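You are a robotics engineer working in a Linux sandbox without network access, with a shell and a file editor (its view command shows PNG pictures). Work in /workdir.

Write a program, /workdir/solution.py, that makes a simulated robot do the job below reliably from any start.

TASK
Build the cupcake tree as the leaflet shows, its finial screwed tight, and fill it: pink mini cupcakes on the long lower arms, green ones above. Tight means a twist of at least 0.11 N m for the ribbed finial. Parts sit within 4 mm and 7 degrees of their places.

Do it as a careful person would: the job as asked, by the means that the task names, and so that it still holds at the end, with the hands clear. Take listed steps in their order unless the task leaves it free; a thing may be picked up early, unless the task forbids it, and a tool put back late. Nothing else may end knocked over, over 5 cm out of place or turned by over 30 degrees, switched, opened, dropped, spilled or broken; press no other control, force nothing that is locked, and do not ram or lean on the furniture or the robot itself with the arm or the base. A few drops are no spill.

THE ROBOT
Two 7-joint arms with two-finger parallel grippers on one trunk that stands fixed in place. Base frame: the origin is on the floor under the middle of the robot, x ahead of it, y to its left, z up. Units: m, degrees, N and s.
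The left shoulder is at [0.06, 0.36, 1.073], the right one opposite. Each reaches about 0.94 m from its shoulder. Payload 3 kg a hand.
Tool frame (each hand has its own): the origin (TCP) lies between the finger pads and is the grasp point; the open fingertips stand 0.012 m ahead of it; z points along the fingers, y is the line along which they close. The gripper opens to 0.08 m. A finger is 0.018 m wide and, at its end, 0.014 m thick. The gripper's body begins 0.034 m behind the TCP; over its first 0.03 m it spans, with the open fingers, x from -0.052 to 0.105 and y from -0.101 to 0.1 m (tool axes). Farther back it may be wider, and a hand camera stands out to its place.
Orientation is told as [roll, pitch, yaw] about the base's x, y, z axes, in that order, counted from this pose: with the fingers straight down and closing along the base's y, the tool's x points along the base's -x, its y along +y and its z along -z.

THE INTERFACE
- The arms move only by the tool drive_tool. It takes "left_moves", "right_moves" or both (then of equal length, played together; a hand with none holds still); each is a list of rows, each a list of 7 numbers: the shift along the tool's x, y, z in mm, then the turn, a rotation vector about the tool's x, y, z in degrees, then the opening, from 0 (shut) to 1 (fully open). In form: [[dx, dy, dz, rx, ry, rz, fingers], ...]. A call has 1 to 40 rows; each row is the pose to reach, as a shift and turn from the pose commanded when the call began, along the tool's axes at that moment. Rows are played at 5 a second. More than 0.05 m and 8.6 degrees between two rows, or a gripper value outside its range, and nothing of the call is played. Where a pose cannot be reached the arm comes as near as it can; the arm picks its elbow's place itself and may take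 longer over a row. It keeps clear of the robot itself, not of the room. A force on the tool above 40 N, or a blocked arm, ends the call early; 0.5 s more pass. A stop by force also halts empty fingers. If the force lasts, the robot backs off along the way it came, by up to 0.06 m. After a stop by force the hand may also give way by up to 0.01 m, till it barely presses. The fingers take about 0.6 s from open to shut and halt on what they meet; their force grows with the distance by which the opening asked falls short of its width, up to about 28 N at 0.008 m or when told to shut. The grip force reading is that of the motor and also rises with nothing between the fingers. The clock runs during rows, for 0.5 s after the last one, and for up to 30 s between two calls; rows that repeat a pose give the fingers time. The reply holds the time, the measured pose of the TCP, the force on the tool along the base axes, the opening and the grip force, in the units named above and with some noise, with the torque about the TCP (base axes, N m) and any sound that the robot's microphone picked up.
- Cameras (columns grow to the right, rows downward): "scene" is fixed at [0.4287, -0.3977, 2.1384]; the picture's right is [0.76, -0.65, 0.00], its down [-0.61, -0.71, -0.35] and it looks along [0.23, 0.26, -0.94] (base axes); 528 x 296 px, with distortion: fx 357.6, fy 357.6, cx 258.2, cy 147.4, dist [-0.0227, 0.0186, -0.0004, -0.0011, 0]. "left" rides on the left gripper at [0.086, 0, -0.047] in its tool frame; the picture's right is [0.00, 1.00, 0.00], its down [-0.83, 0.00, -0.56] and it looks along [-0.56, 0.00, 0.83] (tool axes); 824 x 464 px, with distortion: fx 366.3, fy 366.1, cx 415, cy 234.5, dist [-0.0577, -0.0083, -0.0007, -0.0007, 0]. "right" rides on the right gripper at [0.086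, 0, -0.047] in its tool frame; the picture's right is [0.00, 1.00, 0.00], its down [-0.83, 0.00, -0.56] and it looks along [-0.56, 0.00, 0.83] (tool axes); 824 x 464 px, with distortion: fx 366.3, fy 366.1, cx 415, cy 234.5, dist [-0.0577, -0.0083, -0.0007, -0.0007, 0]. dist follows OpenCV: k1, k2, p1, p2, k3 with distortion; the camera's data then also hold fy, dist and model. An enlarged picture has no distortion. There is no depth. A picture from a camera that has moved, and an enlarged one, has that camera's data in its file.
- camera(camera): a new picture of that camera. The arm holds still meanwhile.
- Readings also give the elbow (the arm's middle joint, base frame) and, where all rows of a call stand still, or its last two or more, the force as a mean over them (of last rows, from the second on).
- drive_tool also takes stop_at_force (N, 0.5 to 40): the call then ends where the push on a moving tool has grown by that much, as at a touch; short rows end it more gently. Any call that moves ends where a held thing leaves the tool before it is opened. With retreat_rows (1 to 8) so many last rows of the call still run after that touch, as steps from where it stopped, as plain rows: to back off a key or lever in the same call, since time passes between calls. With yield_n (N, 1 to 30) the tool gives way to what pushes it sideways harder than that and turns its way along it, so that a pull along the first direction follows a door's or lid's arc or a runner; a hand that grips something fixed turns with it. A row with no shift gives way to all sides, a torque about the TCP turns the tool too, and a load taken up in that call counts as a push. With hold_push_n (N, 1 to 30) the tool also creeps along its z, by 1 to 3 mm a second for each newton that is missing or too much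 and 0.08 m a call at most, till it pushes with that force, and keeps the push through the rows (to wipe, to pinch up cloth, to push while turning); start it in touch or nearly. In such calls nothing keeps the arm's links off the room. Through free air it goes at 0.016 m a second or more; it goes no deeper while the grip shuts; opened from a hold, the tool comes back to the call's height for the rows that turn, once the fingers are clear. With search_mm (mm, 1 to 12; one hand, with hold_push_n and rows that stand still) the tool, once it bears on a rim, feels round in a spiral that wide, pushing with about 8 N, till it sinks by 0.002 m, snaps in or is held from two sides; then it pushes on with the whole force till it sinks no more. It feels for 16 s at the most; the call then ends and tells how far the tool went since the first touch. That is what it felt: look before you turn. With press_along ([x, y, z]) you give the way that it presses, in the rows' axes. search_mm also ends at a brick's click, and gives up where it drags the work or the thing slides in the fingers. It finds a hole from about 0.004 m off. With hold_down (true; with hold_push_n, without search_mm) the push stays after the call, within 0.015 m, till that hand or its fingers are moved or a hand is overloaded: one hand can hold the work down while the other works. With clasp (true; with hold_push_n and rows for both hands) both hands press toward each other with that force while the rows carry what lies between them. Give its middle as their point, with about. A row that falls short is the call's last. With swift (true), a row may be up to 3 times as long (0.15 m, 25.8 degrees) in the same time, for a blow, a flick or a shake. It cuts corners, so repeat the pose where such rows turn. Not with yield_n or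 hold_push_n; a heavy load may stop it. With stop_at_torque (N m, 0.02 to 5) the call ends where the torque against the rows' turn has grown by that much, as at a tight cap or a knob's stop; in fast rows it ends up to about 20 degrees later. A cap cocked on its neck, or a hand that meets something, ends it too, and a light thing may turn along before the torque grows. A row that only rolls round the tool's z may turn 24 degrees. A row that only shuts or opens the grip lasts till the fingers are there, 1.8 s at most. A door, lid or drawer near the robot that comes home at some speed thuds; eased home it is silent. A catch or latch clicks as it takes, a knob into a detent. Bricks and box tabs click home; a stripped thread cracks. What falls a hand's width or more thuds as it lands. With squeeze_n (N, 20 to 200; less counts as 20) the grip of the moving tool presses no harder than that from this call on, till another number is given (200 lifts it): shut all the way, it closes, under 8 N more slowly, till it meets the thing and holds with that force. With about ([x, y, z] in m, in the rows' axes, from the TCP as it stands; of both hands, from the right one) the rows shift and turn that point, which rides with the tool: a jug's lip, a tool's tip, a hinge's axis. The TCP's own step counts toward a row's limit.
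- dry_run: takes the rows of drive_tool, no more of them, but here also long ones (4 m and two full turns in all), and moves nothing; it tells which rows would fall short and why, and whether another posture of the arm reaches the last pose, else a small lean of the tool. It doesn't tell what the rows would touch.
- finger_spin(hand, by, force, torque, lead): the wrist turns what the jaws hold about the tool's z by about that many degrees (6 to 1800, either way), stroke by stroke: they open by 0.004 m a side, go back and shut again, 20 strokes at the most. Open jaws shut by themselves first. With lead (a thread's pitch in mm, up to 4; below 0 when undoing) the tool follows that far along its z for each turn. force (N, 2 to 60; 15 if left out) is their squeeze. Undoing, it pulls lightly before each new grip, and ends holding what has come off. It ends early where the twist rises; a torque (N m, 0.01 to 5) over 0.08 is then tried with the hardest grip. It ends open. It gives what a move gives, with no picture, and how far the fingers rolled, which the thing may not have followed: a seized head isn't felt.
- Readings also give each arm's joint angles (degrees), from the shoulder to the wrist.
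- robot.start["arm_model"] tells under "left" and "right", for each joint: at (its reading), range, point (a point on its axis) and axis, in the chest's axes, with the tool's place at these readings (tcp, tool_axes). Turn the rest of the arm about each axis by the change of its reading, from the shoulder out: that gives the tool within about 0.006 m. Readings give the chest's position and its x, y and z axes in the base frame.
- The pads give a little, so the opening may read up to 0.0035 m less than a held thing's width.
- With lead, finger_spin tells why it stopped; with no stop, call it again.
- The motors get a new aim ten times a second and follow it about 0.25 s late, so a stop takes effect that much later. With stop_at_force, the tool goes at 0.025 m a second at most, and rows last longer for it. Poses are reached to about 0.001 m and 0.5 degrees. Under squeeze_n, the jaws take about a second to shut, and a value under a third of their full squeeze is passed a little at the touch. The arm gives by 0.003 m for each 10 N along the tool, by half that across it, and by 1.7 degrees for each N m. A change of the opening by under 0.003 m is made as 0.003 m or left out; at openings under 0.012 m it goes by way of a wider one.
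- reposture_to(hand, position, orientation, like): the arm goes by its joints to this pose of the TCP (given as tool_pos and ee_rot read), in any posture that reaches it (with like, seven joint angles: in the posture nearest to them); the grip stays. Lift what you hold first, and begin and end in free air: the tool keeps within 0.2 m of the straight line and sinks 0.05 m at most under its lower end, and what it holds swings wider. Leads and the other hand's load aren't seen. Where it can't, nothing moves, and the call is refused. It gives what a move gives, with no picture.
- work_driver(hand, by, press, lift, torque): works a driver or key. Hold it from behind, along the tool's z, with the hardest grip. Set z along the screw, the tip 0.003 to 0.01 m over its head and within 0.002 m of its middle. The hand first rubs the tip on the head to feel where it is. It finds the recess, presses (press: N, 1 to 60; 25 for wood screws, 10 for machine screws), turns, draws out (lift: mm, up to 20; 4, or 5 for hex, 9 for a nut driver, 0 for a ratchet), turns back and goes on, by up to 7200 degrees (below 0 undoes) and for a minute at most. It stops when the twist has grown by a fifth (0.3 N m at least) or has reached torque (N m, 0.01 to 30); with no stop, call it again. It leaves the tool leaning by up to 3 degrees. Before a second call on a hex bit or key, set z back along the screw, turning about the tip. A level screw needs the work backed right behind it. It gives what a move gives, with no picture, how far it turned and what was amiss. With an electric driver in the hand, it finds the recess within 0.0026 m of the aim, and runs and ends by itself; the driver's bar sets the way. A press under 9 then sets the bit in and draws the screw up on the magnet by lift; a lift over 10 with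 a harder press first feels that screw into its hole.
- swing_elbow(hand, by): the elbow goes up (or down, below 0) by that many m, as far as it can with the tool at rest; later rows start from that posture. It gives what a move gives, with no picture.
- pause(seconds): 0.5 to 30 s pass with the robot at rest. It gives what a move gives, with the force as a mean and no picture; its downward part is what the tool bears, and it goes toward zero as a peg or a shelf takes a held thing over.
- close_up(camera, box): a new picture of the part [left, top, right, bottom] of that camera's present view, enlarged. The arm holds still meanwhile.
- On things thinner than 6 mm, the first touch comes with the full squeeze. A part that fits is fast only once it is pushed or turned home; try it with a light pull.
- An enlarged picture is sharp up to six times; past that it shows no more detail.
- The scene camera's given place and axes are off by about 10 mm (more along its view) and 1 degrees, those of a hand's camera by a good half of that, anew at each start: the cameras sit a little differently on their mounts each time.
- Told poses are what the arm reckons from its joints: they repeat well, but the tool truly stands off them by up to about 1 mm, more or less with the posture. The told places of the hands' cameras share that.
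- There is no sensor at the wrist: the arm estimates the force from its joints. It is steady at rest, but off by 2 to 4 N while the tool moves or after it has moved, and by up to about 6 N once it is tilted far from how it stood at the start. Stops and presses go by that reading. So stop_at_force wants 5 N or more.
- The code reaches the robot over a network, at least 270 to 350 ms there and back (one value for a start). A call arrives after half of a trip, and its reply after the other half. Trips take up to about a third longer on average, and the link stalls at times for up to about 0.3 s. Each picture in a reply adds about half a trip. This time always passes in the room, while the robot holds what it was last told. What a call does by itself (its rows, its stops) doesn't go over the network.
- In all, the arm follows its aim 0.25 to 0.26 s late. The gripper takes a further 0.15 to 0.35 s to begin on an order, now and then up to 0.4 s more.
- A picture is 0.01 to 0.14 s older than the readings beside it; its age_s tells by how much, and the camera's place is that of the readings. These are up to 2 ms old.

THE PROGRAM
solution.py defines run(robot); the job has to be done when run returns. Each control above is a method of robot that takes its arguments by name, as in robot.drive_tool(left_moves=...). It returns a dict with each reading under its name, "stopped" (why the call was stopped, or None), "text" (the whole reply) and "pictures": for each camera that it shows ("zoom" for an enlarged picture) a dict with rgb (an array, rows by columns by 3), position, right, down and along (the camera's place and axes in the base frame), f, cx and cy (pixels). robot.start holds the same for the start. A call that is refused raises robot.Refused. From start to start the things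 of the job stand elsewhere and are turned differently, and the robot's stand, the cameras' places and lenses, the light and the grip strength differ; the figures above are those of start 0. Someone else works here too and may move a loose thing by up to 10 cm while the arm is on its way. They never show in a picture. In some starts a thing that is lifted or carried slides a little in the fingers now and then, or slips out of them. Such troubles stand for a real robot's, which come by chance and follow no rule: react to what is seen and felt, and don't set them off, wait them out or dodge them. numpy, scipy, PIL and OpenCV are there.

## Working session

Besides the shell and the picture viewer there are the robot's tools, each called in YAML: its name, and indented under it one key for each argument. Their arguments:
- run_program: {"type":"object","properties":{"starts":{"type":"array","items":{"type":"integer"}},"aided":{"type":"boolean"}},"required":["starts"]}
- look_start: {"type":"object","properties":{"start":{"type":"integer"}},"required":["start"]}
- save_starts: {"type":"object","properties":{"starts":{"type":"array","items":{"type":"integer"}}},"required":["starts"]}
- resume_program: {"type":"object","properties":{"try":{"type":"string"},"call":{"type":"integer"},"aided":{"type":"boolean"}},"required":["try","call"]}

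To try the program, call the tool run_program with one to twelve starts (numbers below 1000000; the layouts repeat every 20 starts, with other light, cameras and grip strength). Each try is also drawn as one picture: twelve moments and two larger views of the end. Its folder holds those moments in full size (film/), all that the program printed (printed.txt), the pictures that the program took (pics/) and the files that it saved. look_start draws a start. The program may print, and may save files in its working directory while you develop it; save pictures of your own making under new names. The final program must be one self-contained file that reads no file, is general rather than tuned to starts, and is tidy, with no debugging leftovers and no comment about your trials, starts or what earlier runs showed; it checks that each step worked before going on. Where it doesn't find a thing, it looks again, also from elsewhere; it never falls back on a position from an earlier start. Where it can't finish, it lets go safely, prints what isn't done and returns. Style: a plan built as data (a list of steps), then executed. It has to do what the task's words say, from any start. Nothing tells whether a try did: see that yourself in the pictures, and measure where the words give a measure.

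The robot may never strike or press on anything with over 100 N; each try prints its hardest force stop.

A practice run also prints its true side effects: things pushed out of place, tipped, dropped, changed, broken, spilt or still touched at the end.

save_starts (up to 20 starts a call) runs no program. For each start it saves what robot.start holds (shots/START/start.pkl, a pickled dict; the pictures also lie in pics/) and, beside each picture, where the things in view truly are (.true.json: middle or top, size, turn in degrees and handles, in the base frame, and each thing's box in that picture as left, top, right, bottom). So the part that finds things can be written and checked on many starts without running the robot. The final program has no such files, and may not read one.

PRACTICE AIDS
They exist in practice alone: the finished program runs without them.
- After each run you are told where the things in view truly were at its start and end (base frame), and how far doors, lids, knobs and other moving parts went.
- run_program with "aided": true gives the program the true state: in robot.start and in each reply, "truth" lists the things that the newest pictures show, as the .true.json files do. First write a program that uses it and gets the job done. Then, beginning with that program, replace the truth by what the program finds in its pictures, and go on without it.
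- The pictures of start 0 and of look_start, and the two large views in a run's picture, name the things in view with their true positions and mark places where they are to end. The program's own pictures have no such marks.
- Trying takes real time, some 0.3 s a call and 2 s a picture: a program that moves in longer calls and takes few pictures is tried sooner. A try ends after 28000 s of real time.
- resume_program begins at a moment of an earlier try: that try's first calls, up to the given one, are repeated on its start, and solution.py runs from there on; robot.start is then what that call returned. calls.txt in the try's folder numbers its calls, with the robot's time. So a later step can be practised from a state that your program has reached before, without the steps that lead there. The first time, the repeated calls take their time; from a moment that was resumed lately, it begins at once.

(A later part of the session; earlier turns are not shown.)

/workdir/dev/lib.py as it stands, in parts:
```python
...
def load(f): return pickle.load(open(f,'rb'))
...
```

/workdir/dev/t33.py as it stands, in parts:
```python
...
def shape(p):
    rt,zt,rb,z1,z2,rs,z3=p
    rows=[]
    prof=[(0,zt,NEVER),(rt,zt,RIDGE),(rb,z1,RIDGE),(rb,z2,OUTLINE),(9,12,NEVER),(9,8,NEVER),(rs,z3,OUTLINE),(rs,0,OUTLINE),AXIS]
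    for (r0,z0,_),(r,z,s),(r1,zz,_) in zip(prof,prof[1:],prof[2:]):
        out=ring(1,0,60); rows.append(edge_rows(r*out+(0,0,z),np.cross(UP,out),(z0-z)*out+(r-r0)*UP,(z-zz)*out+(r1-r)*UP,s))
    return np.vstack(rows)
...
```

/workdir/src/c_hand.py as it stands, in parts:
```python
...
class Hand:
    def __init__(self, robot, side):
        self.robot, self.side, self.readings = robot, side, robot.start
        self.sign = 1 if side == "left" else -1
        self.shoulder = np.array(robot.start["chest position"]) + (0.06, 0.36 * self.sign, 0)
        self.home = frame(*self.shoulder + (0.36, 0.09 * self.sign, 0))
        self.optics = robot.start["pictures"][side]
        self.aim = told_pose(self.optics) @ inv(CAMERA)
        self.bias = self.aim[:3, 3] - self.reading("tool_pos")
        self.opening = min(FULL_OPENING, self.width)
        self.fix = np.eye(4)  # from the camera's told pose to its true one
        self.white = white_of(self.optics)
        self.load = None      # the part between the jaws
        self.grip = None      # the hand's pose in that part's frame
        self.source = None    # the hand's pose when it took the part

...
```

View /workdir/runs/064_start56/film.png

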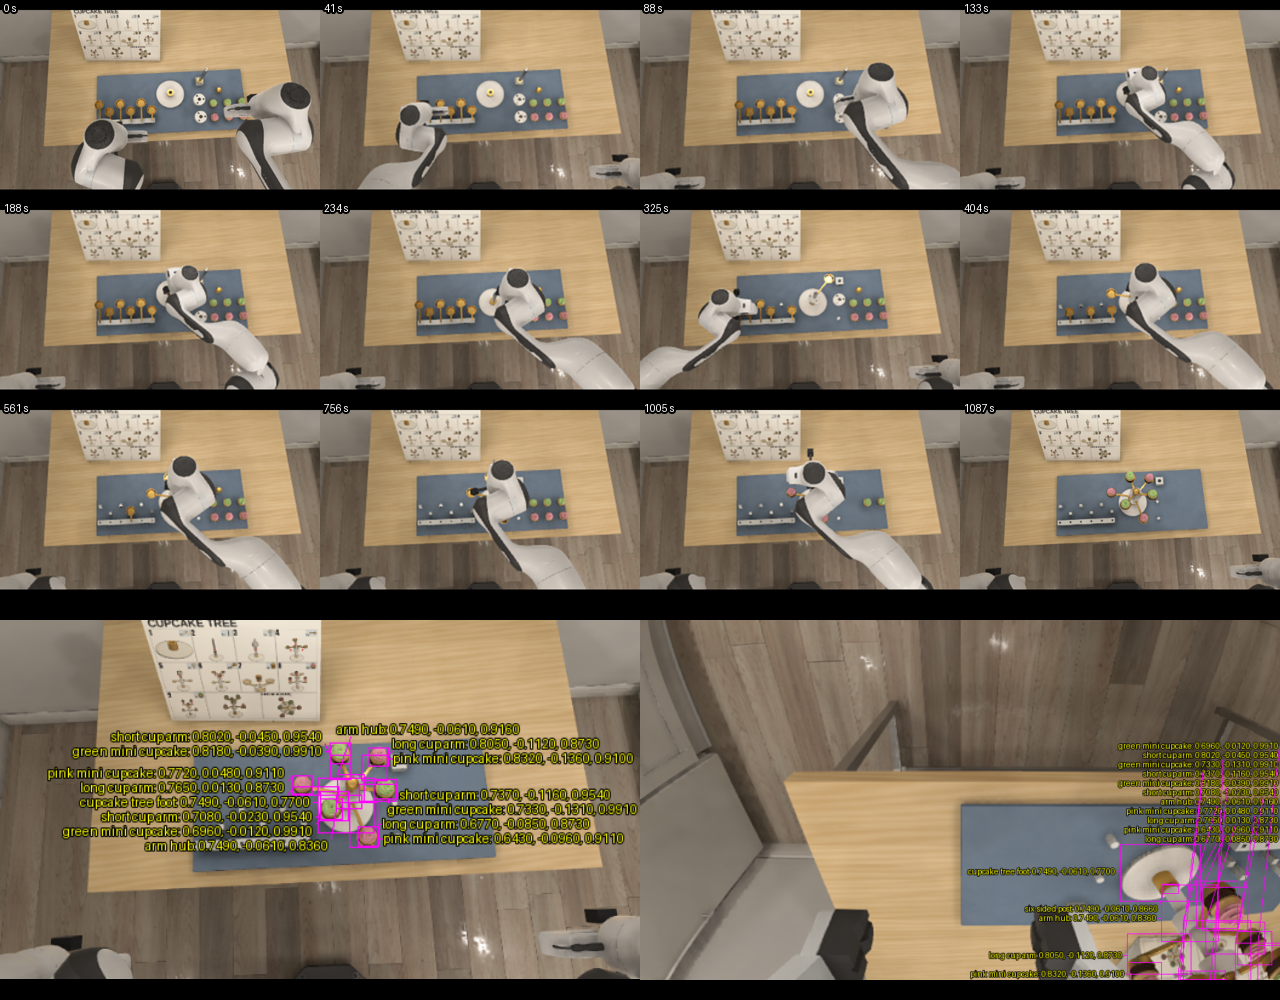

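```bash
cd /workdir; cat runs/064_start56/printed.txt; sed -n 40,175p runs/064_start56/calls.txt | tr '\n' ';' | cut -c1-5000; echo; ls runs/064_start56/pics | grep png | tr '\n' ' '
```

```text
Setback: the right hand did not get where it should: stopped in row 2 (right hand): the force on the tool passed its limit at 40 N (the readings are from after the stop); the commanded pose is now the measured one
Setback: the right hand did not get where it should: stopped in row 5 (right hand): the held thing left the tool; the commanded pose is now the measured one
The tree is built and filled.
40 93.6 s camera;41 110.6 s drive_tool;42 113.2 s drive_tool;43 113.6 s close_up;44 126.5 s drive_tool;45 127.0 s close_up;46 128.1 s camera;47 129.8 s drive_tool;48 130.9 s drive_tool;49 133.4 s drive_tool;50 135.3 s drive_tool;51 137.1 s drive_tool;52 138.5 s drive_tool;53 138.9 s close_up;54 140.9 s drive_tool;55 143.7 s drive_tool;56 145.1 s drive_tool;57 147.0 s drive_tool;58 148.5 s drive_tool;59 152.5 s drive_tool;60 152.8 s camera;61 156.1 s drive_tool;62 156.5 s camera;63 162.6 s drive_tool;64 165.1 s drive_tool;65 165.5 s close_up;66 178.2 s drive_tool;67 178.6 s close_up;68 179.9 s camera;69 181.8 s drive_tool;70 184.3 s drive_tool;71 186.2 s drive_tool;72 187.6 s drive_tool;73 189.3 s drive_tool;74 191.0 s drive_tool;75 192.9 s drive_tool;76 194.5 s drive_tool;77 194.9 s close_up;78 198.8 s drive_tool;79 199.2 s close_up;80 201.7 s drive_tool;81 202.1 s close_up;82 206.2 s drive_tool;83 206.7 s camera;84 207.8 s camera;85 209.2 s drive_tool;86 210.3 s drive_tool;87 211.4 s drive_tool;88 214.1 s drive_tool;89 216.0 s drive_tool;90 218.1 s drive_tool;91 218.4 s camera;92 222.2 s drive_tool;93 222.6 s camera;94 223.5 s camera;95 225.2 s drive_tool;96 227.8 s drive_tool;97 229.7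 s drive_tool;98 231.2 s drive_tool;99 231.7 s camera;100 234.1 s drive_tool;101 234.5 s camera;102 237.4 s drive_tool;103 237.8 s close_up;104 238.7 s camera;105 240.6 s drive_tool;106 241.8 s drive_tool;107 242.9 s drive_tool;108 245.4 s drive_tool;109 247.3 s drive_tool;110 249.3 s drive_tool;111 249.7 s camera;112 254.5 s drive_tool;113 255.0 s camera;114 256.6 s drive_tool;115 262.0 s drive_tool;116 263.9 s drive_tool;117 265.4 s drive_tool;118 265.8 s close_up;119 271.3 s drive_tool;120 271.7 s close_up;121 276.0 s drive_tool;122 276.5 s close_up;123 277.4 s camera;124 278.8 s drive_tool;125 281.4 s drive_tool;126 283.2 s drive_tool;127 285.2 s drive_tool;128 285.6 s camera;129 290.7 s drive_tool;130 291.0 s camera;131 292.6 s drive_tool;132 293.8 s drive_tool;133 295.0 s drive_tool;134 297.4 s drive_tool;135 299.4 s drive_tool;136 301.0 s drive_tool;137 301.4 s close_up;138 306.6 s drive_tool;139 310.8 s drive_tool;140 311.3 s close_up;141 317.1 s drive_tool;142 319.3 s drive_tool;143 319.9 s close_up;144 320.7 s camera;145 322.1 s drive_tool;146 324.6 s drive_tool;147 326.5 s drive_tool;148 328.4 s drive_tool;149 328.9 s camera;150 335.6 s drive_tool;151 340.8 s drive_tool;152 343.1 s drive_tool;153 343.5 s camera;154 345.5 s drive_tool;155 346.6 s drive_tool;156 347.9 s drive_tool;157 348.9 s drive_tool;158 350.4 s drive_tool;159 351.6 s drive_tool;160 352.1 s camera;161 353.6 s drive_tool;162 355.2 s drive_tool;163 357.4 s drive_tool;164 359.3 s drive_tool;165 360.9 s drive_tool;166 361.3 s close_up;167 367.0 s drive_tool;168 368.3 s drive_tool;169 368.7 s close_up;170 372.7 s drive_tool;171 373.1 s close_up;172 373.9 s camera;173 375.4 s drive_tool;174 376.7 s drive_tool;175 379.2 s drive_tool;

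000_left.png 000_right.png 000_scene.png 002_left.png 004_right.png 009_zoom.png 012_zoom.png 014_zoom.png 017_zoom.png 019_zoom.png 022_zoom.png 024_zoom.png 029_zoom.png 032_zoom.png 034_zoom.png 037_zoom.png 039_zoom.png 042_zoom.png 044_zoom.png 048_right.png 050_left.png 055_zoom.png 058_zoom.png 059_right.png 067_zoom.png 076_right.png 078_left.png 083_zoom.png 086_zoom.png 087_right.png 097_zoom.png 100_zoom.png 102_zoom.png 104_right.png 105_right.png 113_right.png 116_right.png 117_right.png 122_right.png 125_right.png 127_zoom.png 128_right.png 136_right.png 138_right.png 144_zoom.png 146_zoom.png 149_zoom.png 150_right.png 155_right.png 158_right.png 165_zoom.png 169_zoom.png 172_zoom.png 173_left.png 179_left.png 184_left.png 191_left.png 197_zoom.png 201_zoom.png 203_zoom.png 204_left.png 211_left.png 213_left.png 218_zoom.png 222_zoom.png 224_zoom.png 225_right.png 230_zoom.png 232_zoom.png 238_zoom.png 240_zoom.png 242_zoom.png 243_right.png 253_right.png 255_left.png 258_zoom.png 259_zoom.png 263_zoom.png 265_zoom.png 266_right.png 271_zoom.png 273_zoom.png 279_zoom.png 282_zoom.png 284_zoom.png 285_left.png 291_left.png 294_left.png 299_zoom.png 303_zoom.png 305_zoom.png 306_right.png 313_right.png 316_right.png 323_zoom.png 325_zoom.png 327_zoom.png 328_right.png 335_zoom.png 337_zoom.png 349_zoom.png 351_zoom.png 353_zoom.png 354_right.png 362_zoom.png 364_zoom.png 369_zoom.png 372_zoom.png 374_zoom.png 375_right.png 383_zoom.png 385_zoom.png 390_zoom.png 393_zoom.png 396_zoom.png 397_left.png 403_zoom.png 405_zoom.png 411_zoom.png 414_zoom.png 416_zoom.png 417_right.png 426_zoom.png 428_zoom.png 433_zoom.png 435_zoom.png 438_zoom.png 439_right.png 447_zoom.png 449_zoom.png 455_zoom.png 457_zoom.png 459_zoom.png 460_right.png 468_zoom.png 470_zoom.png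 476_zoom.png 478_zoom.png 479_zoom.png 481_zoom.png 482_right.png 491_zoom.png 494_zoom.png 500_zoom.png 
```

```bash
cd /workdir; sed -n 186,400p src/e_job.py
```

```text
            raise Trouble(f"the {hand.side} hand did not get hold of the {kind.name}")
        hand.go(raised(hand.aim, lift), stride=0.012)
        return True

    def release(self, hand, back=0.0):
        kind, hand.load = hand.load.kind, None
        hand.set_jaws(kind.opening)
        if back:
            hand.go(hand.aim @ frame(z=back))
        hand.go(hand.drawn_in(raised(hand.aim, kind.hover), -0.005))

    def lower(self, hand, seat, depth, stop):
        """Feels the load down along the seat's axis, and tells whether it got there."""
        def height():
            return (inv(seat) @ hand.pose @ inv(hand.grip))[2, 3]

        soft = hand.load.kind.soft
        goal = stop if stop or soft else -SLIDE
        for force in (6, 9, 12):
            before = height()
            touched = hand.feel(hand.aim @ inv(hand.grip) @ frame(z=goal - before) @ hand.grip, force)
            if height() < stop + FELT_HOME:
                return touched or goal == stop
            if soft or height() > min(before - MM, depth - 0.002):
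                break
        return goal != stop and height() < SLIDE

    def carry(self, hand, seat, depth, stop):
        """Brings the load over a seat, if the hand has room there as it now holds the load."""
        poses = seat @ raised(hand.grip, np.array([stop, depth + APPROACH]))
        if self.room.low().margin(hand, poses, hand.load).min() < -0.006:
            raise Trouble(f"the {hand.load.kind.name} has slid too far in the {hand.side} hand")
        if gap(hand.aim, poses[-1]) > 0.008:
            self.travel(hand, poses[-1])

    def insert(self, hand, seat, depth, stop=0.0):
        """Brings the load into a seat. Where it catches, it is lifted and tried a little aside."""
        self.carry(hand, seat, depth, stop)
        for x, y, yaw in TRIES:
            self.measure_grip(hand)
            self.carry(hand, seat, depth, stop)
            aim = seat @ frame(x * MM, y * MM, 0, yaw)
            hand.settle(aim @ frame(z=depth + 0.004) @ hand.grip)
            if self.lower(hand, aim, depth, stop):
                return
            hand.go(aim @ frame(z=depth + APPROACH) @ hand.grip)
        raise Trouble(f"the {hand.load.kind.name} does not go in")

    def shift(self, part, sites):
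        """Stands the part on one of these sites of the mat, and tells whether a hand has room for that."""
        plan = plan_shift(self.room, self.hands, part, sites, part.kind.more_grips)
        if plan:
            hand, grip, site = plan
            self.make_way(hand)
            if self.pick(hand, part, grip, part.kind.hover):
                self.insert(hand, site, HOLDER_DEPTH)
                part.pose = site
                self.release(hand)
        return bool(plan)

    def make_room(self, part):
        """Moves away a cupcake that stands close to the part, and tells whether one could be moved."""
        others = sorted(self.room.parts, key=lambda other: norm(other.mark - part.mark))[1:]
        return any(self.shift(other, self.room.open_sites(self.kit, other)[:3]) for other in others
                   if other.kind.soft and not other.seat and not other.lies and norm(other.mark - part.mark) < 0.07)

    def stand_up(self, part):
        kind, plan = part.kind, plan_righting(self.room, self.kit, self.hands, part)
        if not plan:
            if self.make_room(part):
                return
            raise Trouble(f"no hand has room to stand up the {kind.name}")
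        hand, grip, site = plan
        self.make_way(hand)
        if self.pick(hand, part, grip, kind.hover):
            self.travel(hand, raised(site @ hand.grip, kind.hover))
            hand.approach(site @ hand.grip, force=6)
            part.pose = site if tilt(site) > ROLLED_OVER else kind.stood(site, self.room.floor)
            self.release(hand, back=0.02)
            self.measure(hand, part, hand.bearing(site))

    def empty_hands(self):
        """Puts back what a hand still holds."""
        for hand in self.hands:
            hand.bend_elbow()
            if hand.load and hand.holds_load():
                try:
                    self.insert(hand, hand.load.pose, HOLDER_DEPTH)
                except Trouble:
                    self.travel(hand, raised(hand.source, hand.load.kind.hover))
                    hand.approach(hand.source, force=6)
            if hand.load:
                self.release(hand)

    # -- steps

    def prepare(self):
        self.room = Room()
        self.survey(floor_span=0.01)
        floors = []
        for hand in self.hands:
            targets = self.room.loose(HUB) + self.room.loose(LONG_ARM)
            if not targets:
                raise Trouble("the kit is not to be seen")
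            x, y, z = LOOKOUTS[0]
            floors.append(self.calibrate(hand, min(targets, key=lambda part: norm(part.mark - (x, y * hand.sign, z)))))
        self.room.floor = np.mean(floors)

    def note_kit(self):
        unseen = [kind.name for kind in KIT if lacking(kind, self.room.parts)]
        if unseen:
            raise Trouble("not to be found: " + ", ".join(unseen))
        self.kit = Room(self.room.floor, map(copy, self.room.parts))
        self.room.holders = np.vstack([carried(part.pose, part.kind.holder * MM)
                                       for part in self.room.parts if part.kind.holder is not None])

    def place_foot(self, step):
        foot, = self.room.loose(FOOT)
        hand = self.nearest_hand(foot.mark)
        self.measure(hand, foot, hand.bearing(foot.pose), spans=())
        foot.pose, site = choose_site(self.room, self.hands, foot)
        plan = plan_shift(self.room, [hand], foot, [site], FOOT.grips)
        if not plan:
            raise Trouble("no hand has room to move the foot")
        if self.pick(hand, foot, plan[1], lift=0.015):
            hand.go(raised(site @ hand.grip, 0.015), stride=0.012)
            foot.pose = site
            hand.go(site @ hand.grip, stride=0.005)
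            self.release(hand)
            self.measure(hand, foot)
            foot.seat = step.name, 0

    def place_next(self, step):
        kind = step.kind
        for part in self.room.loose(kind):
            if part.lies:
                return self.stand_up(part)
        move = next_move(self.room, self.hands, step, kind.grips)
        if move.margin < MM and self.make_room(move.part):
            return None
        if move.margin < MM and kind.more_grips is not None:
            grips = kind.grips if step.screw else kind.more_grips
            move = max(move, next_move(self.room.low(), self.hands, step, grips), key=lambda move: move.margin)
            sites = handy_sites(self.room, self.kit, self.hands, step, move, grips) if move.margin < MM else []
            if self.shift(move.part, sites):
                return None
        margin, hand, part, number, turn, grip = move
        if margin < -0.003:
            raise Trouble(f"no hand has room to place a {kind.name}")
        part.pose = part.pose @ turn
        self.make_way(hand)
        base, seat = self.room.seats(step)[number]
        hand.opening = kind.opening
        if not self.room.perched(step):
            self.measure(hand, base, heading(seat @ grip))
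            _, seat = self.room.seats(step)[number]
        if not self.pick(hand, part, grip, kind.hover):
            return None
        self.measure_grip(hand, least_slide=0.005)
        if base.kind is FOOT:
            self.carry(hand, seat, step.depth, step.stop)
            self.check(hand, base)
        self.insert(hand, seat, step.depth, step.stop)
        tight = not step.screw or any(hand.tighten() for _ in range(5))
        part.pose = seat
        self.release(hand)
        if not tight:
            raise Trouble(f"the {kind.name} does not get tight")
        self.measure(hand, part)
        return self.room.note_seated(step)

    def to_do(self, step):
        return len(self.room.empty_seats(step)) if step.base else 1 - len(self.room.placed(step.name))

    def do(self, step):
        if self.to_do(step):
            self.look_for(step)
        if len(self.room.loose(step.kind)) < self.to_do(step):
            raise Trouble(f"a {step.kind.name} is not to be found")
        for _ in range(MOVES_PER_STEP):
            if not self.to_do(step):
                return
            (self.place_next if step.base else self.place_foot)(step)
        raise Trouble(f"a {step.kind.name} does not stay in its place")

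    def work(self):
        self.empty_hands()
        if not self.kit:
            self.prepare()
        self.survey()
        if not self.kit:
            self.note_kit()
        for step in PLAN:
            self.do(step)

    def progress(self):
        return sum(bool(part.seat) for part in self.room.parts)

    def finish(self):
        self.empty_hands()
        for hand in self.hands:
            self.travel(hand, hand.home)


def run(robot):
    job = Job(robot)
    setbacks = []  # how far the job had got at each
    while setbacks.count(job.progress()) < SETBACKS_IN_A_ROW:
        try:
            job.work()
            break
        except Exception as trouble:  # whatever it was, the work begins anew with empty hands and a fresh look
            print("Setback:", trouble)
            if isinstance(trouble, Missing) and trouble.part.kind is FOOT:
                trouble.part.seat = None
```

```bash
cd /workdir/runs/064_start56; python3 - <<'EOF'
import cv2,numpy as np,json
fs=['pics/055_zoom','pics/058_zoom','pics/059_right','pics/067_zoom','pics/076_right','pics/083_zoom','pics/086_zoom','pics/087_right','film/03_133s']
ims=[]
for f in fs:
    im=cv2.imread(f+'.png'); im=cv2.resize(im,(int(im.shape[1]*300/im.shape[0]),300)); o=np.zeros((300,540,3),np.uint8); o[:,:min(540,im.shape[1])]=im[:,:540]; cv2.putText(o,f,(5,20),0,.6,(0,255,255),2); ims.append(o)
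    try:
        d=json.load(open(f+'.json')); print(f,np.round(d['position'],4),np.round(d['along'],2))
    except Exception as e: print(f,'-')
cv2.imwrite('/tmp/m56.png',np.vstack([np.hstack(ims[i:i+3]) for i in (0,3,6)]))
EOF
sed -n 1,200p /workdir/src/c_hand.py
```

```text
pics/055_zoom [ 0.7154 -0.0833  0.8989] [ 0.52  0.21 -0.83]
pics/058_zoom [ 0.8112 -0.1428  0.861 ] [-0.13  0.73 -0.67]
pics/059_right [ 0.8112 -0.1428  0.8611] [-0.13  0.73 -0.67]
pics/067_zoom [ 0.8096 -0.1429  0.844 ] [-0.13  0.72 -0.68]
pics/076_right [ 0.5841 -0.2195  1.1133] [ 0.38  0.   -0.92]
pics/083_zoom [ 0.7067 -0.0873  0.9278] [ 0.52  0.22 -0.82]
pics/086_zoom [ 0.8075 -0.1439  0.8617] [-0.11  0.73 -0.67]
pics/087_right [ 0.8075 -0.1439  0.8618] [-0.11  0.73 -0.67]
film/03_133s -
# ---------------------------------------------------------------- the hands

TOOL = np.diag([-1.0, 1, -1, 1])
CAMERA = frame(-0.0857, 0, 0.0476, pitch=-34.21) @ np.diag([1.0, 1, -1, 1])[:, [1, 0, 2, 3]]
FULL_OPENING, JAW_STEP, ROWS_PER_CALL = 0.08, 0.0028, 21
WRIST_HEIGHT, WRIST_OFFSET, WRIST_WIDTH, WRIST_RADIUS, STRETCH = 0.207, 0.088, 0.075, 0.055, 0.719
ROLL_MIDDLE, ROLL_RANGE, INWARD_LEAN, STRAIGHT_ELBOW = -45, 156, 38, 27
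LIGHT_SQUEEZE = 0.25  # between the grip force of empty jaws and that of a pinch
FELT_HOME = 0.0025    # how near its goal a touch must be


class Hand:
    def __init__(self, robot, side):
        self.robot, self.side, self.readings = robot, side, robot.start
        self.sign = 1 if side == "left" else -1
        self.shoulder = np.array(robot.start["chest position"]) + (0.06, 0.36 * self.sign, 0)
        self.home = frame(*self.shoulder + (0.36, 0.09 * self.sign, 0))
        self.optics = robot.start["pictures"][side]
        self.aim = told_pose(self.optics) @ inv(CAMERA)
        self.bias = self.aim[:3, 3] - self.reading("tool_pos")
        self.opening = min(FULL_OPENING, self.width)
        self.fix = np.eye(4)  # from the camera's told pose to its true one
        self.white = white_of(self.optics)
        self.load = None      # the part between the jaws
        self.grip = None      # the hand's pose in that part's frame
        self.source = None    # the hand's pose when it took the part

    def reading(self, name):
        return np.array(self.readings[f"{self.side}_{name}"])

    @property
    def width(self):
        return float(self.reading("gripper_width"))

    @property
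    def span(self):
        """How far apart the jaws are on the way."""
        return self.load.kind.width if self.load else self.opening

    @property
    def pose(self):
        pose = frame(*self.reading("tool_pos") + self.bias)
        pose[:3, :3] = Rotation.from_euler("xyz", self.reading("ee_rot"), degrees=True).as_matrix()
        return pose

    def bearing(self, poses):
        return np.arctan2(poses[..., 1, 3] - self.shoulder[1], poses[..., 0, 3] - self.shoulder[0]) / DEGREE

    def roll(self, poses):
        """The last joint's angle from the middle of its range."""
        return wrapped(self.sign * (heading(poses) - self.bearing(poses)) - ROLL_MIDDLE)

    def wrist(self, poses):
        """The wrist's middle, and the direction along its axle to the side where the forearm joins it."""
        axis = poses[..., :3, 2]
        top = poses[..., :3, 3] + WRIST_HEIGHT * axis
        outward = (top - self.shoulder) * (1, 1, 0)
        outward = unit(outward - axis * (outward * axis).sum(-1, keepdims=True))
        return top - WRIST_OFFSET * outward, self.sign * np.cross(outward, axis)

    def stretch_left(self, poses):
        return STRETCH - norm(self.wrist(poses)[0] - self.shoulder, axis=-1)

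    def wrist_gap(self, poses, cloud):
        middle, along = self.wrist(poses)
        return cKDTree(cloud).query([middle, middle + WRIST_WIDTH * along])[0].min(0) - WRIST_RADIUS

    def reach(self, poses):
        """How far the arm is from its limits; a degree of the wrist counts as a millimetre."""
        inward = unit((self.shoulder - poses[..., :3, 3]) * (1, 1, 0))
        lean = np.arcsin((inward * poses[..., :3, 2]).sum(-1)) / DEGREE
        angle_left = np.minimum(ROLL_RANGE - abs(self.roll(poses)), INWARD_LEAN - lean)
        return np.minimum(self.stretch_left(poses), angle_left * MM)

    def drawn_in(self, pose, slack):
        """The pose, moved toward the shoulder if it leaves the arm less slack than that."""
        inward = unit((self.shoulder - pose[:3, 3]) * (1, 1, 0))
        return frame(*inward * max(0.0, 1.1 * (slack - self.stretch_left(pose)))) @ pose

    def bend_elbow(self):
        """Rows cannot draw back an arm whose elbow has gone through straight, so it goes by its joints."""
        joints = self.reading("joint angles")
        if joints[3] < STRAIGHT_ELBOW:
            joints[3] = 2 * STRAIGHT_ELBOW
            place = self.drawn_in(self.pose, 0.025)[:3, 3] - self.bias
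            self.readings = self.robot.reposture_to(hand=self.side, position=place.tolist(), like=joints.tolist(),
                                                    orientation=self.reading("ee_rot").tolist())
            self.aim = self.pose

    def glide(self, start, end, stride):
        """The poses of a straight move that turns the way that the wrist can."""
        turn = self.sign * (self.roll(end) - self.roll(start)) + self.bearing(end) - self.bearing(start)
        shift = end[:3, 3] - start[:3, 3]
        lean, last_lean = (step_of(inv(upright(pose)) @ pose) for pose in (start, end))
        count = int(max(norm(shift) / stride, np.hypot(turn, norm(last_lean - lean) / DEGREE) / 7.8)) + 1
        return [frame(*start[:3, 3] + share * shift, heading(start) + share * turn)
                @ motion(lean + share * (last_lean - lean)) for share in np.arange(1, count + 1) / count]

    def drive(self, poses, **options):
        """Plays the poses as rows, and tells why the arm stopped early if it did."""
        for first in range(0, len(poses), ROWS_PER_CALL):
            batch = [self.drawn_in(pose, 0.0015) for pose in poses[first:first + ROWS_PER_CALL]]
            rows = [[*step_of(TOOL @ inv(self.aim) @ pose @ TOOL) / spread(1, 1, 1, 1, 1, 1),
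                     self.opening / FULL_OPENING] for pose in batch]
            self.readings = self.robot.drive_tool(**{self.side + "_moves": np.array(rows).tolist()}, **options)
            if self.readings["stopped"]:
                self.aim = self.pose
                return self.readings["stopped"]
            self.aim = batch[-1]
        return None

    def follow(self, poses):
        stopped = self.drive(poses)
        if stopped or gap(self.pose, poses[-1]) > 0.012:
            self.aim = self.pose
            raise Trouble(f"the {self.side} hand did not get where it should: {stopped or 'out of reach'}")

    def go(self, pose, stride=0.02):
        self.follow(self.glide(self.aim, pose, stride))

    def settle(self, pose):
        """Goes to a pose close by, and takes out the error with which the arm follows."""
        for _ in range(3):
            self.aim = self.pose
            self.go(pose)
            if norm(self.pose[:2, 3] - pose[:2, 3]) < 0.5 * MM:
                break

    def feel(self, pose, force):
        """Moves slowly toward the pose, and tells whether it met something."""
        stopped = self.drive(self.glide(self.aim, pose, 0.02), stop_at_force=force)
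        if stopped and "left the tool" in stopped:
            raise Trouble(f"the {self.side} hand lost what it held")
        return bool(stopped)

    def approach(self, pose, force):
        """Feels its way to the pose, and tells whether it got there.

        The force is only estimated, so a stop counts when it comes twice at one place.
        """
        left = np.inf
        while self.feel(pose, force):
            before, left = left, gap(self.pose, pose)
            if not FELT_HOME < left < before - 2 * MM:
                return left <= FELT_HOME
        return True

    def set_jaws(self, width, rows=3):
        self.opening = width
        self.drive([self.aim] * rows)

    def pinch(self, width):
        """Closes lightly on a soft part.

        Jaws that halt short of the opening asked go on to squeeze hard. So they close to just clear of the
        part, and are then asked for a little less than their shortest step, which takes them past their aim.
        """
        self.set_jaws(width + JAW_STEP, rows=1)
        for share in (0.83, 0.92):
            if self.width > width + JAW_STEP / 2:
                self.set_jaws(self.width - share * JAW_STEP, rows=1)
        self.opening = self.width + 0.5 * MM

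    def holds_load(self):
        if not self.load.kind.soft:
            return self.width > self.load.kind.width / 2
        return np.mean([self.robot.pause(seconds=0.5)[f"{self.side}_gripper_force"] for _ in range(6)]) > LIGHT_SQUEEZE

    def tighten(self):
        """Screws for some turns, and tells whether the twist rose to the finial's torque."""
        self.readings = self.robot.finger_spin(hand=self.side, by=1800, force=20, torque=FINIAL_TORQUE,
                                               lead=THREAD_PITCH_MM)
        self.aim, self.opening = self.pose, self.width
        return "rose to the torque" in self.readings["text"]

    def view(self):
        return View(self.robot.camera(camera=self.side)["pictures"][self.side], self.fix, self.white)

    def close_up(self, point, radius):
        lens = Lens(self.optics, self.pose @ CAMERA @ self.fix)
        share = max(1 / 6, 2 * radius * lens.scale(point) / lens.size[1])
        if share > 0.8:
            return self.view()
        half = share * lens.size / 2
        middle = np.clip(lens.project(point), half, lens.size - half)
        box = np.round(np.r_[middle - half, middle + half]).astype(int).tolist()
        return View(self.robot.close_up(camera=self.side, box=box)["pictures"]["zoom"], self.fix, self.white)
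```

View /tmp/m56.png

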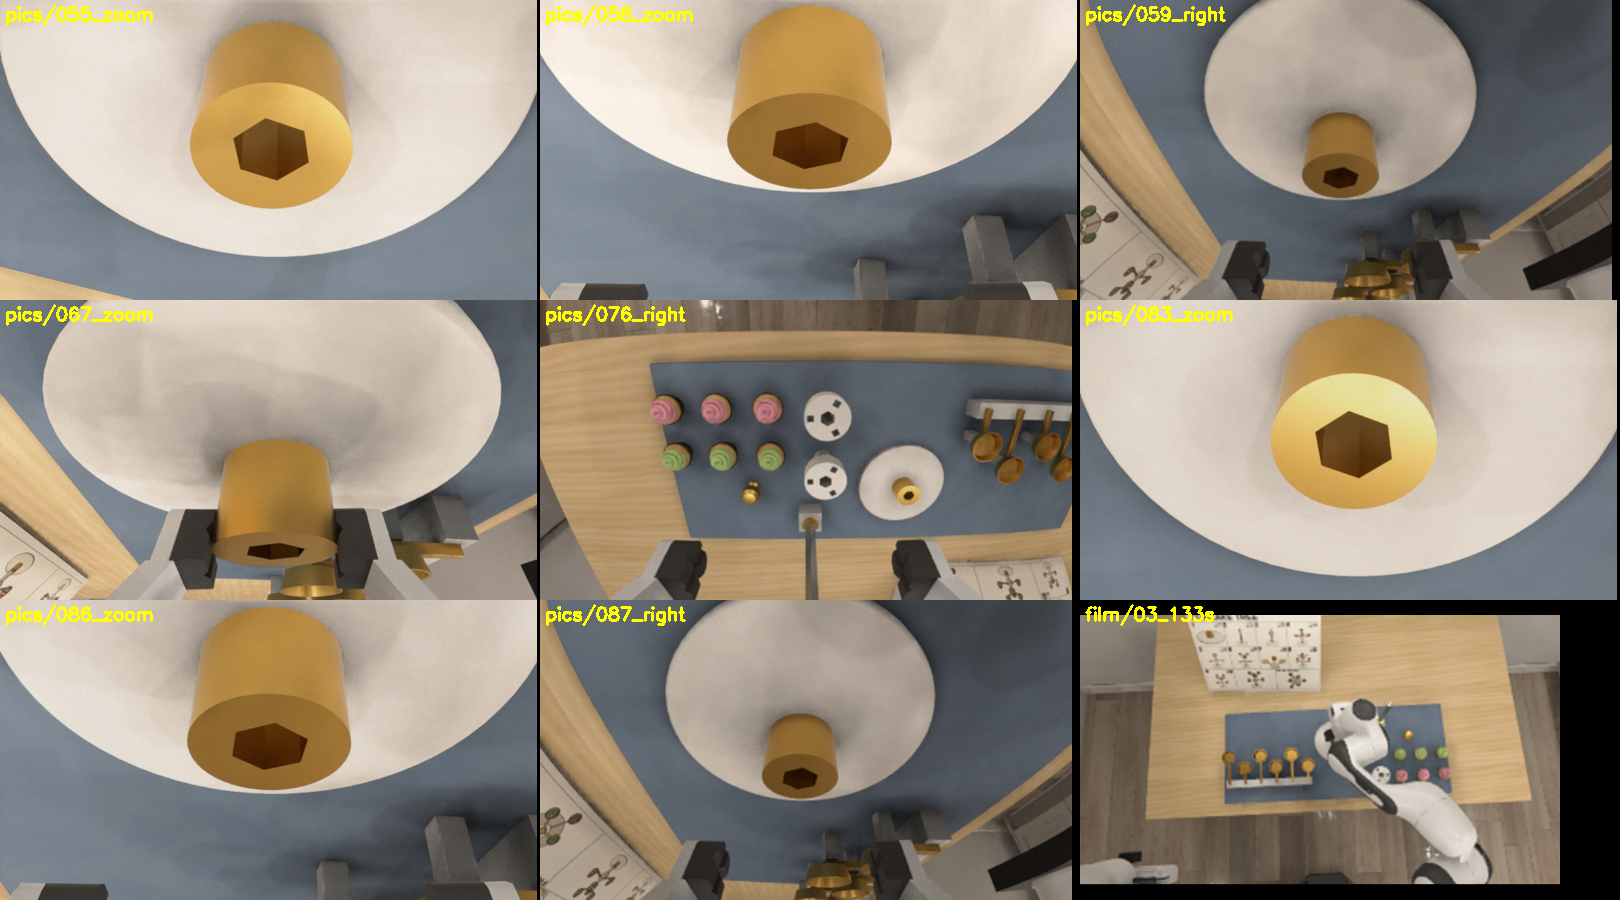

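```bash
cd /workdir; cmp solution.py old/solution_064.py && echo same; cat > solution.py <<'EOF'
def run(robot):
    print(robot.start.get("stopped"))
    print(robot.start.get("text"))
EOF
```

```text
same
```

resume_program:
  try: "064_start56"
  call: 52

```text
start 56: the program ran to its end; ended at 139 s after 0 calls; force stops 1, the hardest at 40 N; side effects: tree foot is still touched; picture: runs/065_start56/film.png
truly, at the start (base frame, m): cupcake tree foot middle [0.795, -0.05, 0.77], turned -60.0 degrees; six-sided post middle [0.855, -0.21, 0.858], turned -90.0 degrees; arm hub middle [0.655, -0.19, 0.79], turned -90.0 degrees; long cup arm middle [0.71, 0.322, 0.778], turned 0.0 degrees; pink mini cupcake middle [0.655, -0.272, 0.774], turned -90.0 degrees; long cup arm middle [0.71, 0.214, 0.778], turned 0.0 degrees; pink mini cupcake middle [0.655, -0.347, 0.774], turned -90.0 degrees; long cup arm middle [0.71, 0.106, 0.778], turned 0.0 degrees; pink mini cupcake middle [0.655, -0.422, 0.774], turned -90.0 degrees; arm hub middle [0.743, -0.19, 0.79], turned -90.0 degrees; short cup arm middle [0.69, 0.268, 0.778], turned 0.0 degrees; green mini cupcake middle [0.73, -0.272, 0.774], turned -90.0 degrees; short cup arm middle [0.69, 0.16, 0.778], turned 0.0 degrees; green mini cupcake middle [0.73, -0.347, 0.774], turned -90.0 degrees; short cup arm middle [0.69, 0.052, 0.778], turned 0.0 degrees; green mini cupcake middle [0.73, -0.422, 0.774], turned -90.0 degrees
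truly, at the end (base frame, m): cupcake tree foot middle [0.793, -0.05, 0.795], turned -61.0 degrees; six-sided post middle [0.855, -0.21, 0.858], turned -90.0 degrees; arm hub middle [0.655, -0.19, 0.79], turned -90.0 degrees; long cup arm middle [0.71, 0.322, 0.778], turned 0.0 degrees; pink mini cupcake middle [0.655, -0.272, 0.774], turned -90.0 degrees; long cup arm middle [0.71, 0.214, 0.778], turned 0.0 degrees; pink mini cupcake middle [0.655, -0.347, 0.774], turned -90.0 degrees; long cup arm middle [0.71, 0.106, 0.778], turned 0.0 degrees; pink mini cupcake middle [0.655, -0.422, 0.774], turned -90.0 degrees; arm hub middle [0.743, -0.19, 0.79], turned -90.0 degrees; short cup arm middle [0.69, 0.268, 0.778], turned 0.0 degrees; green mini cupcake middle [0.73, -0.272, 0.774], turned -90.0 degrees; short cup arm middle [0.69, 0.16, 0.778], turned 0.0 degrees; green mini cupcake middle [0.73, -0.347, 0.774], turned -90.0 degrees; short cup arm middle [0.69, 0.052, 0.778], turned 0.0 degrees; green mini cupcake middle [0.73, -0.422, 0.774], turned -90.0 degrees
None
time_s: 138.5
left_tool_pos: [0.4193, 0.4501, 1.0729]
left_ee_rot: [0.2, 0.2, -0.1]
left_force: [1.4, 0.4, -1.2]
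left_moment: [-0.03, 0.31, 0.04]
left_gripper_width: 0.0799
left_gripper_force: 0.0
left_joint angles: [-39.0, -34.4, 23.0, 149.0, 14.0, 64.0, -26.1]
left_elbow: [-0.01, 0.262, 1.3769]
right_tool_pos: [0.7935, -0.0503, 0.817]
right_ee_rot: [0.0, -13.1, 99.7]
right_force: [-0.1, 0.1, -12.8]
right_moment: [0.11, -0.03, -0.08]
right_gripper_width: 0.0371
right_gripper_force: 42.9
right_joint angles: [3.7, 70.6, 33.1, 52.2, -20.6, 60.8, -74.0]
right_elbow: [0.3771, -0.294, 1.1132]
right joints allow a turn about the tool's z of: [210.0, -140.0]
chest position: [0.0001, -0.0, 1.0731]
chest axes: [[1.0, 0.0001, -0.0001], [-0.0001, 1.0, -0.0001], [0.0001, 0.0001, 1.0]]
stops so far: 1, the hardest at 40 N
```

```bash
cd /workdir; cp old/solution_064.py solution.py
```

```text
(no output)
```

```bash
cd /workdir; cmp solution.py runs/064_start49/solution.py && echo "solution.py is the tested one"; python3 - <<'EOF'
import cv2,numpy as np,glob
ims=[]
for s in range(49,59):
    im=cv2.imread(sorted(glob.glob('runs/064_start%d/film/*.png'%s))[-1]); h,w=im.shape[:2]
    f=sorted(glob.glob('runs/064_start%d/film/*.png'%s))[-1]
    o=cv2.resize(im[int(h*.15):int(h*.9),int(w*.2):int(w*.85)],(400,260),interpolation=cv2.INTER_CUBIC); cv2.putText(o,str(s),(5,22),0,.8,(0,0,255),2); ims.append(o)
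ims+= [np.zeros_like(ims[0])]*2
cv2.imwrite('/tmp/ends.png',np.vstack([np.hstack(ims[i:i+4]) for i in (0,4,8)]))
# end states as reported: centre, lower hub turn, upper hub turn, pink and green places
E={49:((.752,-.05),-47,-107,[(.829,-.132),(.785,.058),(.643,-.076)],[(.732,-.119),(.704,.002),(.823,-.035)]),
50:((.749,-.062),-44,-104,[(.775,.046),(.831,-.138),(.642,-.094)],[(.818,-.041),(.731,-.131),(.697,-.01)]),
51:((.751,-.06),-43,-104,[(.832,-.136),(.644,-.094),(.775,.049)],[(.7,-.009),(.733,-.13),(.82,-.041)]),
52:((.75,-.06),-41,-102,[(.834,-.134),(.645,-.095),(.772,.05)],[(.737,-.13),(.818,-.037),(.696,-.012)]),
53:((.75,-.05),-45,-105,[(.829,-.129),(.778,.058),(.642,-.08)],[(.7,.001),(.819,-.032),(.732,-.119)]),
54:((.752,-.051),-45,-104,[(.832,-.129),(.781,.058),(.644,-.08)],[(.701,.001),(.734,-.121),(.821,-.031)]),
55:((.75,-.061),-46,-106,[(.642,-.089),(.78,.046),(.829,-.14)],[(.731,-.13),(.82,-.044),(.7,-.008)]),
56:((.749,-.061),-42,-103,[(.643,-.096),(.832,-.136),(.772,.048)],[(.818,-.039),(.733,-.131),(.696,-.012)]),
57:((.751,-.061),-40,-101,[(.837,-.133),(.646,-.1),(.771,.049)],[(.819,-.038),(.737,-.131),(.697,-.013)]),
58:((.751,-.061),-42,-102,[(.644,-.096),(.773,.048),(.834,-.134)],[(.696,-.012),(.736,-.131),(.819,-.038)])}
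for s,(c,a,b,P,G) in E.items():
    def off(pts,turn,r):
        t=np.radians(turn+120*np.arange(3)); seats=np.array(c)+r*np.c_[np.cos(t),np.sin(t)]
        return max(np.linalg.norm(seats-p,axis=1).min() for p in np.array(pts))*1e3
    print(s,'worst pink %.1f mm, worst green %.1f mm, hubs %d deg apart'%(off(P,a,.111),off(G,b,.071),a-b))
EOF
grep -n "FINIAL_TORQUE *[,=]" solution.py | head -3; grep -nEi "start [0-9]|trial run|debug|todo|earlier run|imwrite|open\(" solution.py; sed -n 1,22p solution.py; tail -22 solution.py
```

```text
solution.py is the tested one
49 worst pink 1.9 mm, worst green 2.1 mm, hubs 60 deg apart
50 worst pink 2.4 mm, worst green 2.8 mm, hubs 60 deg apart
51 worst pink 1.8 mm, worst green 1.7 mm, hubs 61 deg apart
52 worst pink 1.3 mm, worst green 1.8 mm, hubs 61 deg apart
53 worst pink 1.5 mm, worst green 0.8 mm, hubs 60 deg apart
54 worst pink 1.8 mm, worst green 2.7 mm, hubs 59 deg apart
55 worst pink 2.1 mm, worst green 2.0 mm, hubs 60 deg apart
56 worst pink 0.9 mm, worst green 1.7 mm, hubs 61 deg apart
57 worst pink 1.2 mm, worst green 1.5 mm, hubs 61 deg apart
58 worst pink 1.6 mm, worst green 2.7 mm, hubs 60 deg apart
412:THREAD_PITCH_MM, FINIAL_TORQUE = 1.25, 0.18
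986:        self.readings = self.robot.finger_spin(hand=self.side, by=1800, force=20, torque=FINIAL_TORQUE,
"""Builds the cupcake tree, screws its finial tight and fills it with cupcakes.

Parts are found by fitting their edges and colours to the pictures of the hand cameras, which are
calibrated first. Hands, grips and routes are chosen for reach and clearance. PLAN lists the steps.

Poses are 4x4 matrices in the base frame. A hand's frame has its origin at the TCP, z from the
fingers up to the wrist, y along the jaws' travel and the camera on the side of -x.
"""
from contextlib import suppress
from copy import copy
from dataclasses import dataclass
from functools import partial
from itertools import dropwhile, permutations, product
from typing import NamedTuple

import cv2
import numpy as np
from numpy.linalg import inv, norm
from scipy.optimize import least_squares
from scipy.spatial import ConvexHull, cKDTree
from scipy.spatial.transform import Rotation

        for hand in self.hands:
            self.travel(hand, hand.home)


def run(robot):
    job = Job(robot)
    setbacks = []  # how far the job had got at each
    while setbacks.count(job.progress()) < SETBACKS_IN_A_ROW:
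        try:
            job.work()
            break
        except Exception as trouble:  # whatever it was, the work begins anew with empty hands and a fresh look
            print("Setback:", trouble)
            if isinstance(trouble, Missing) and trouble.part.kind is FOOT:
                trouble.part.seat = None
            setbacks.append(job.progress())
    try:
        job.finish()
    except Exception as trouble:
        print("The hands could not be drawn back:", trouble)
    undone = list(dropwhile(lambda step: not job.to_do(step), PLAN))
    print("Not done: " + ", ".join(step.name for step in undone) if undone else "The tree is built and filled.")
```

View /tmp/ends.png

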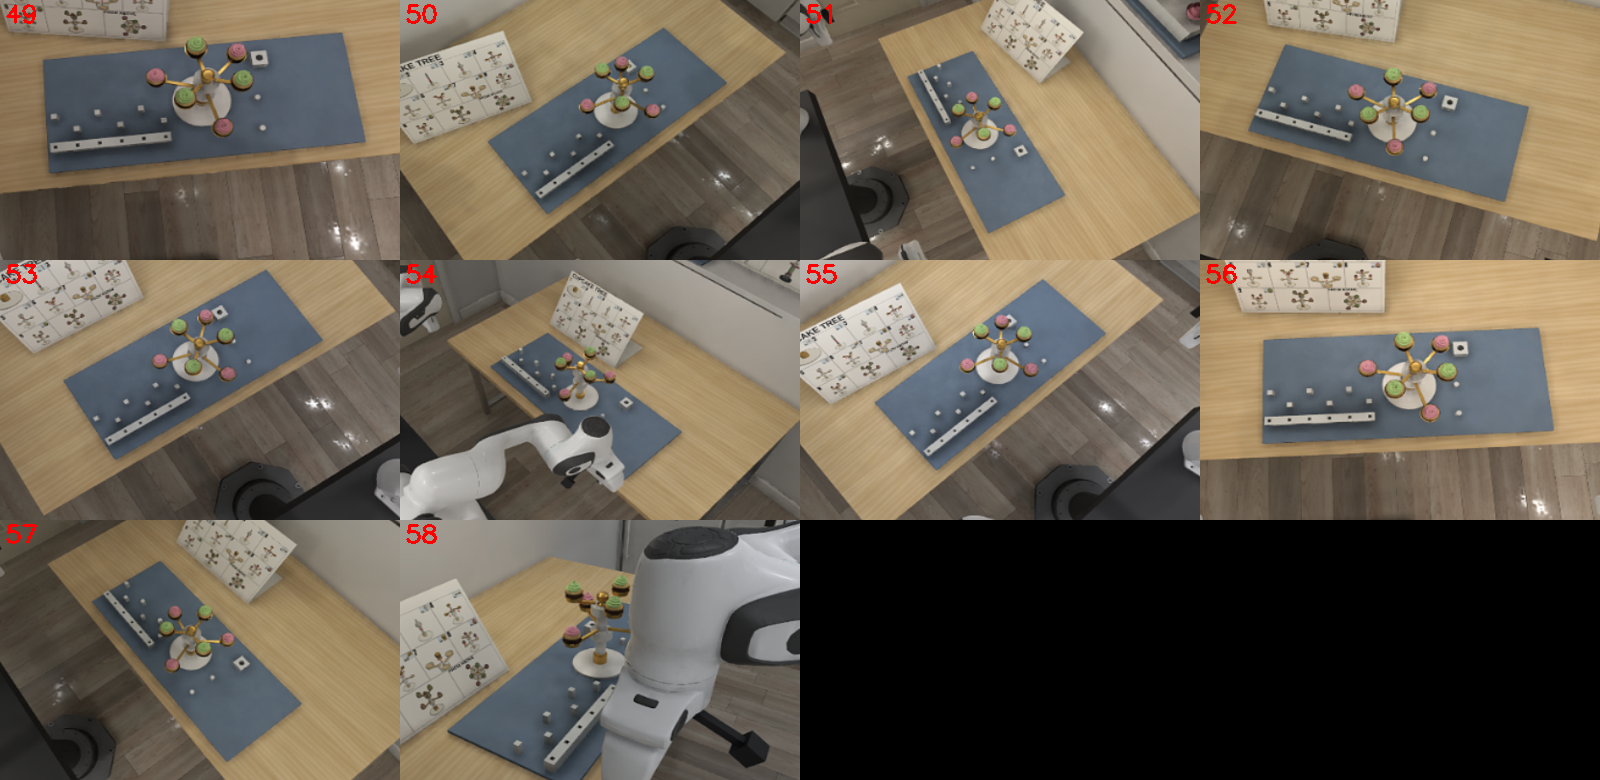

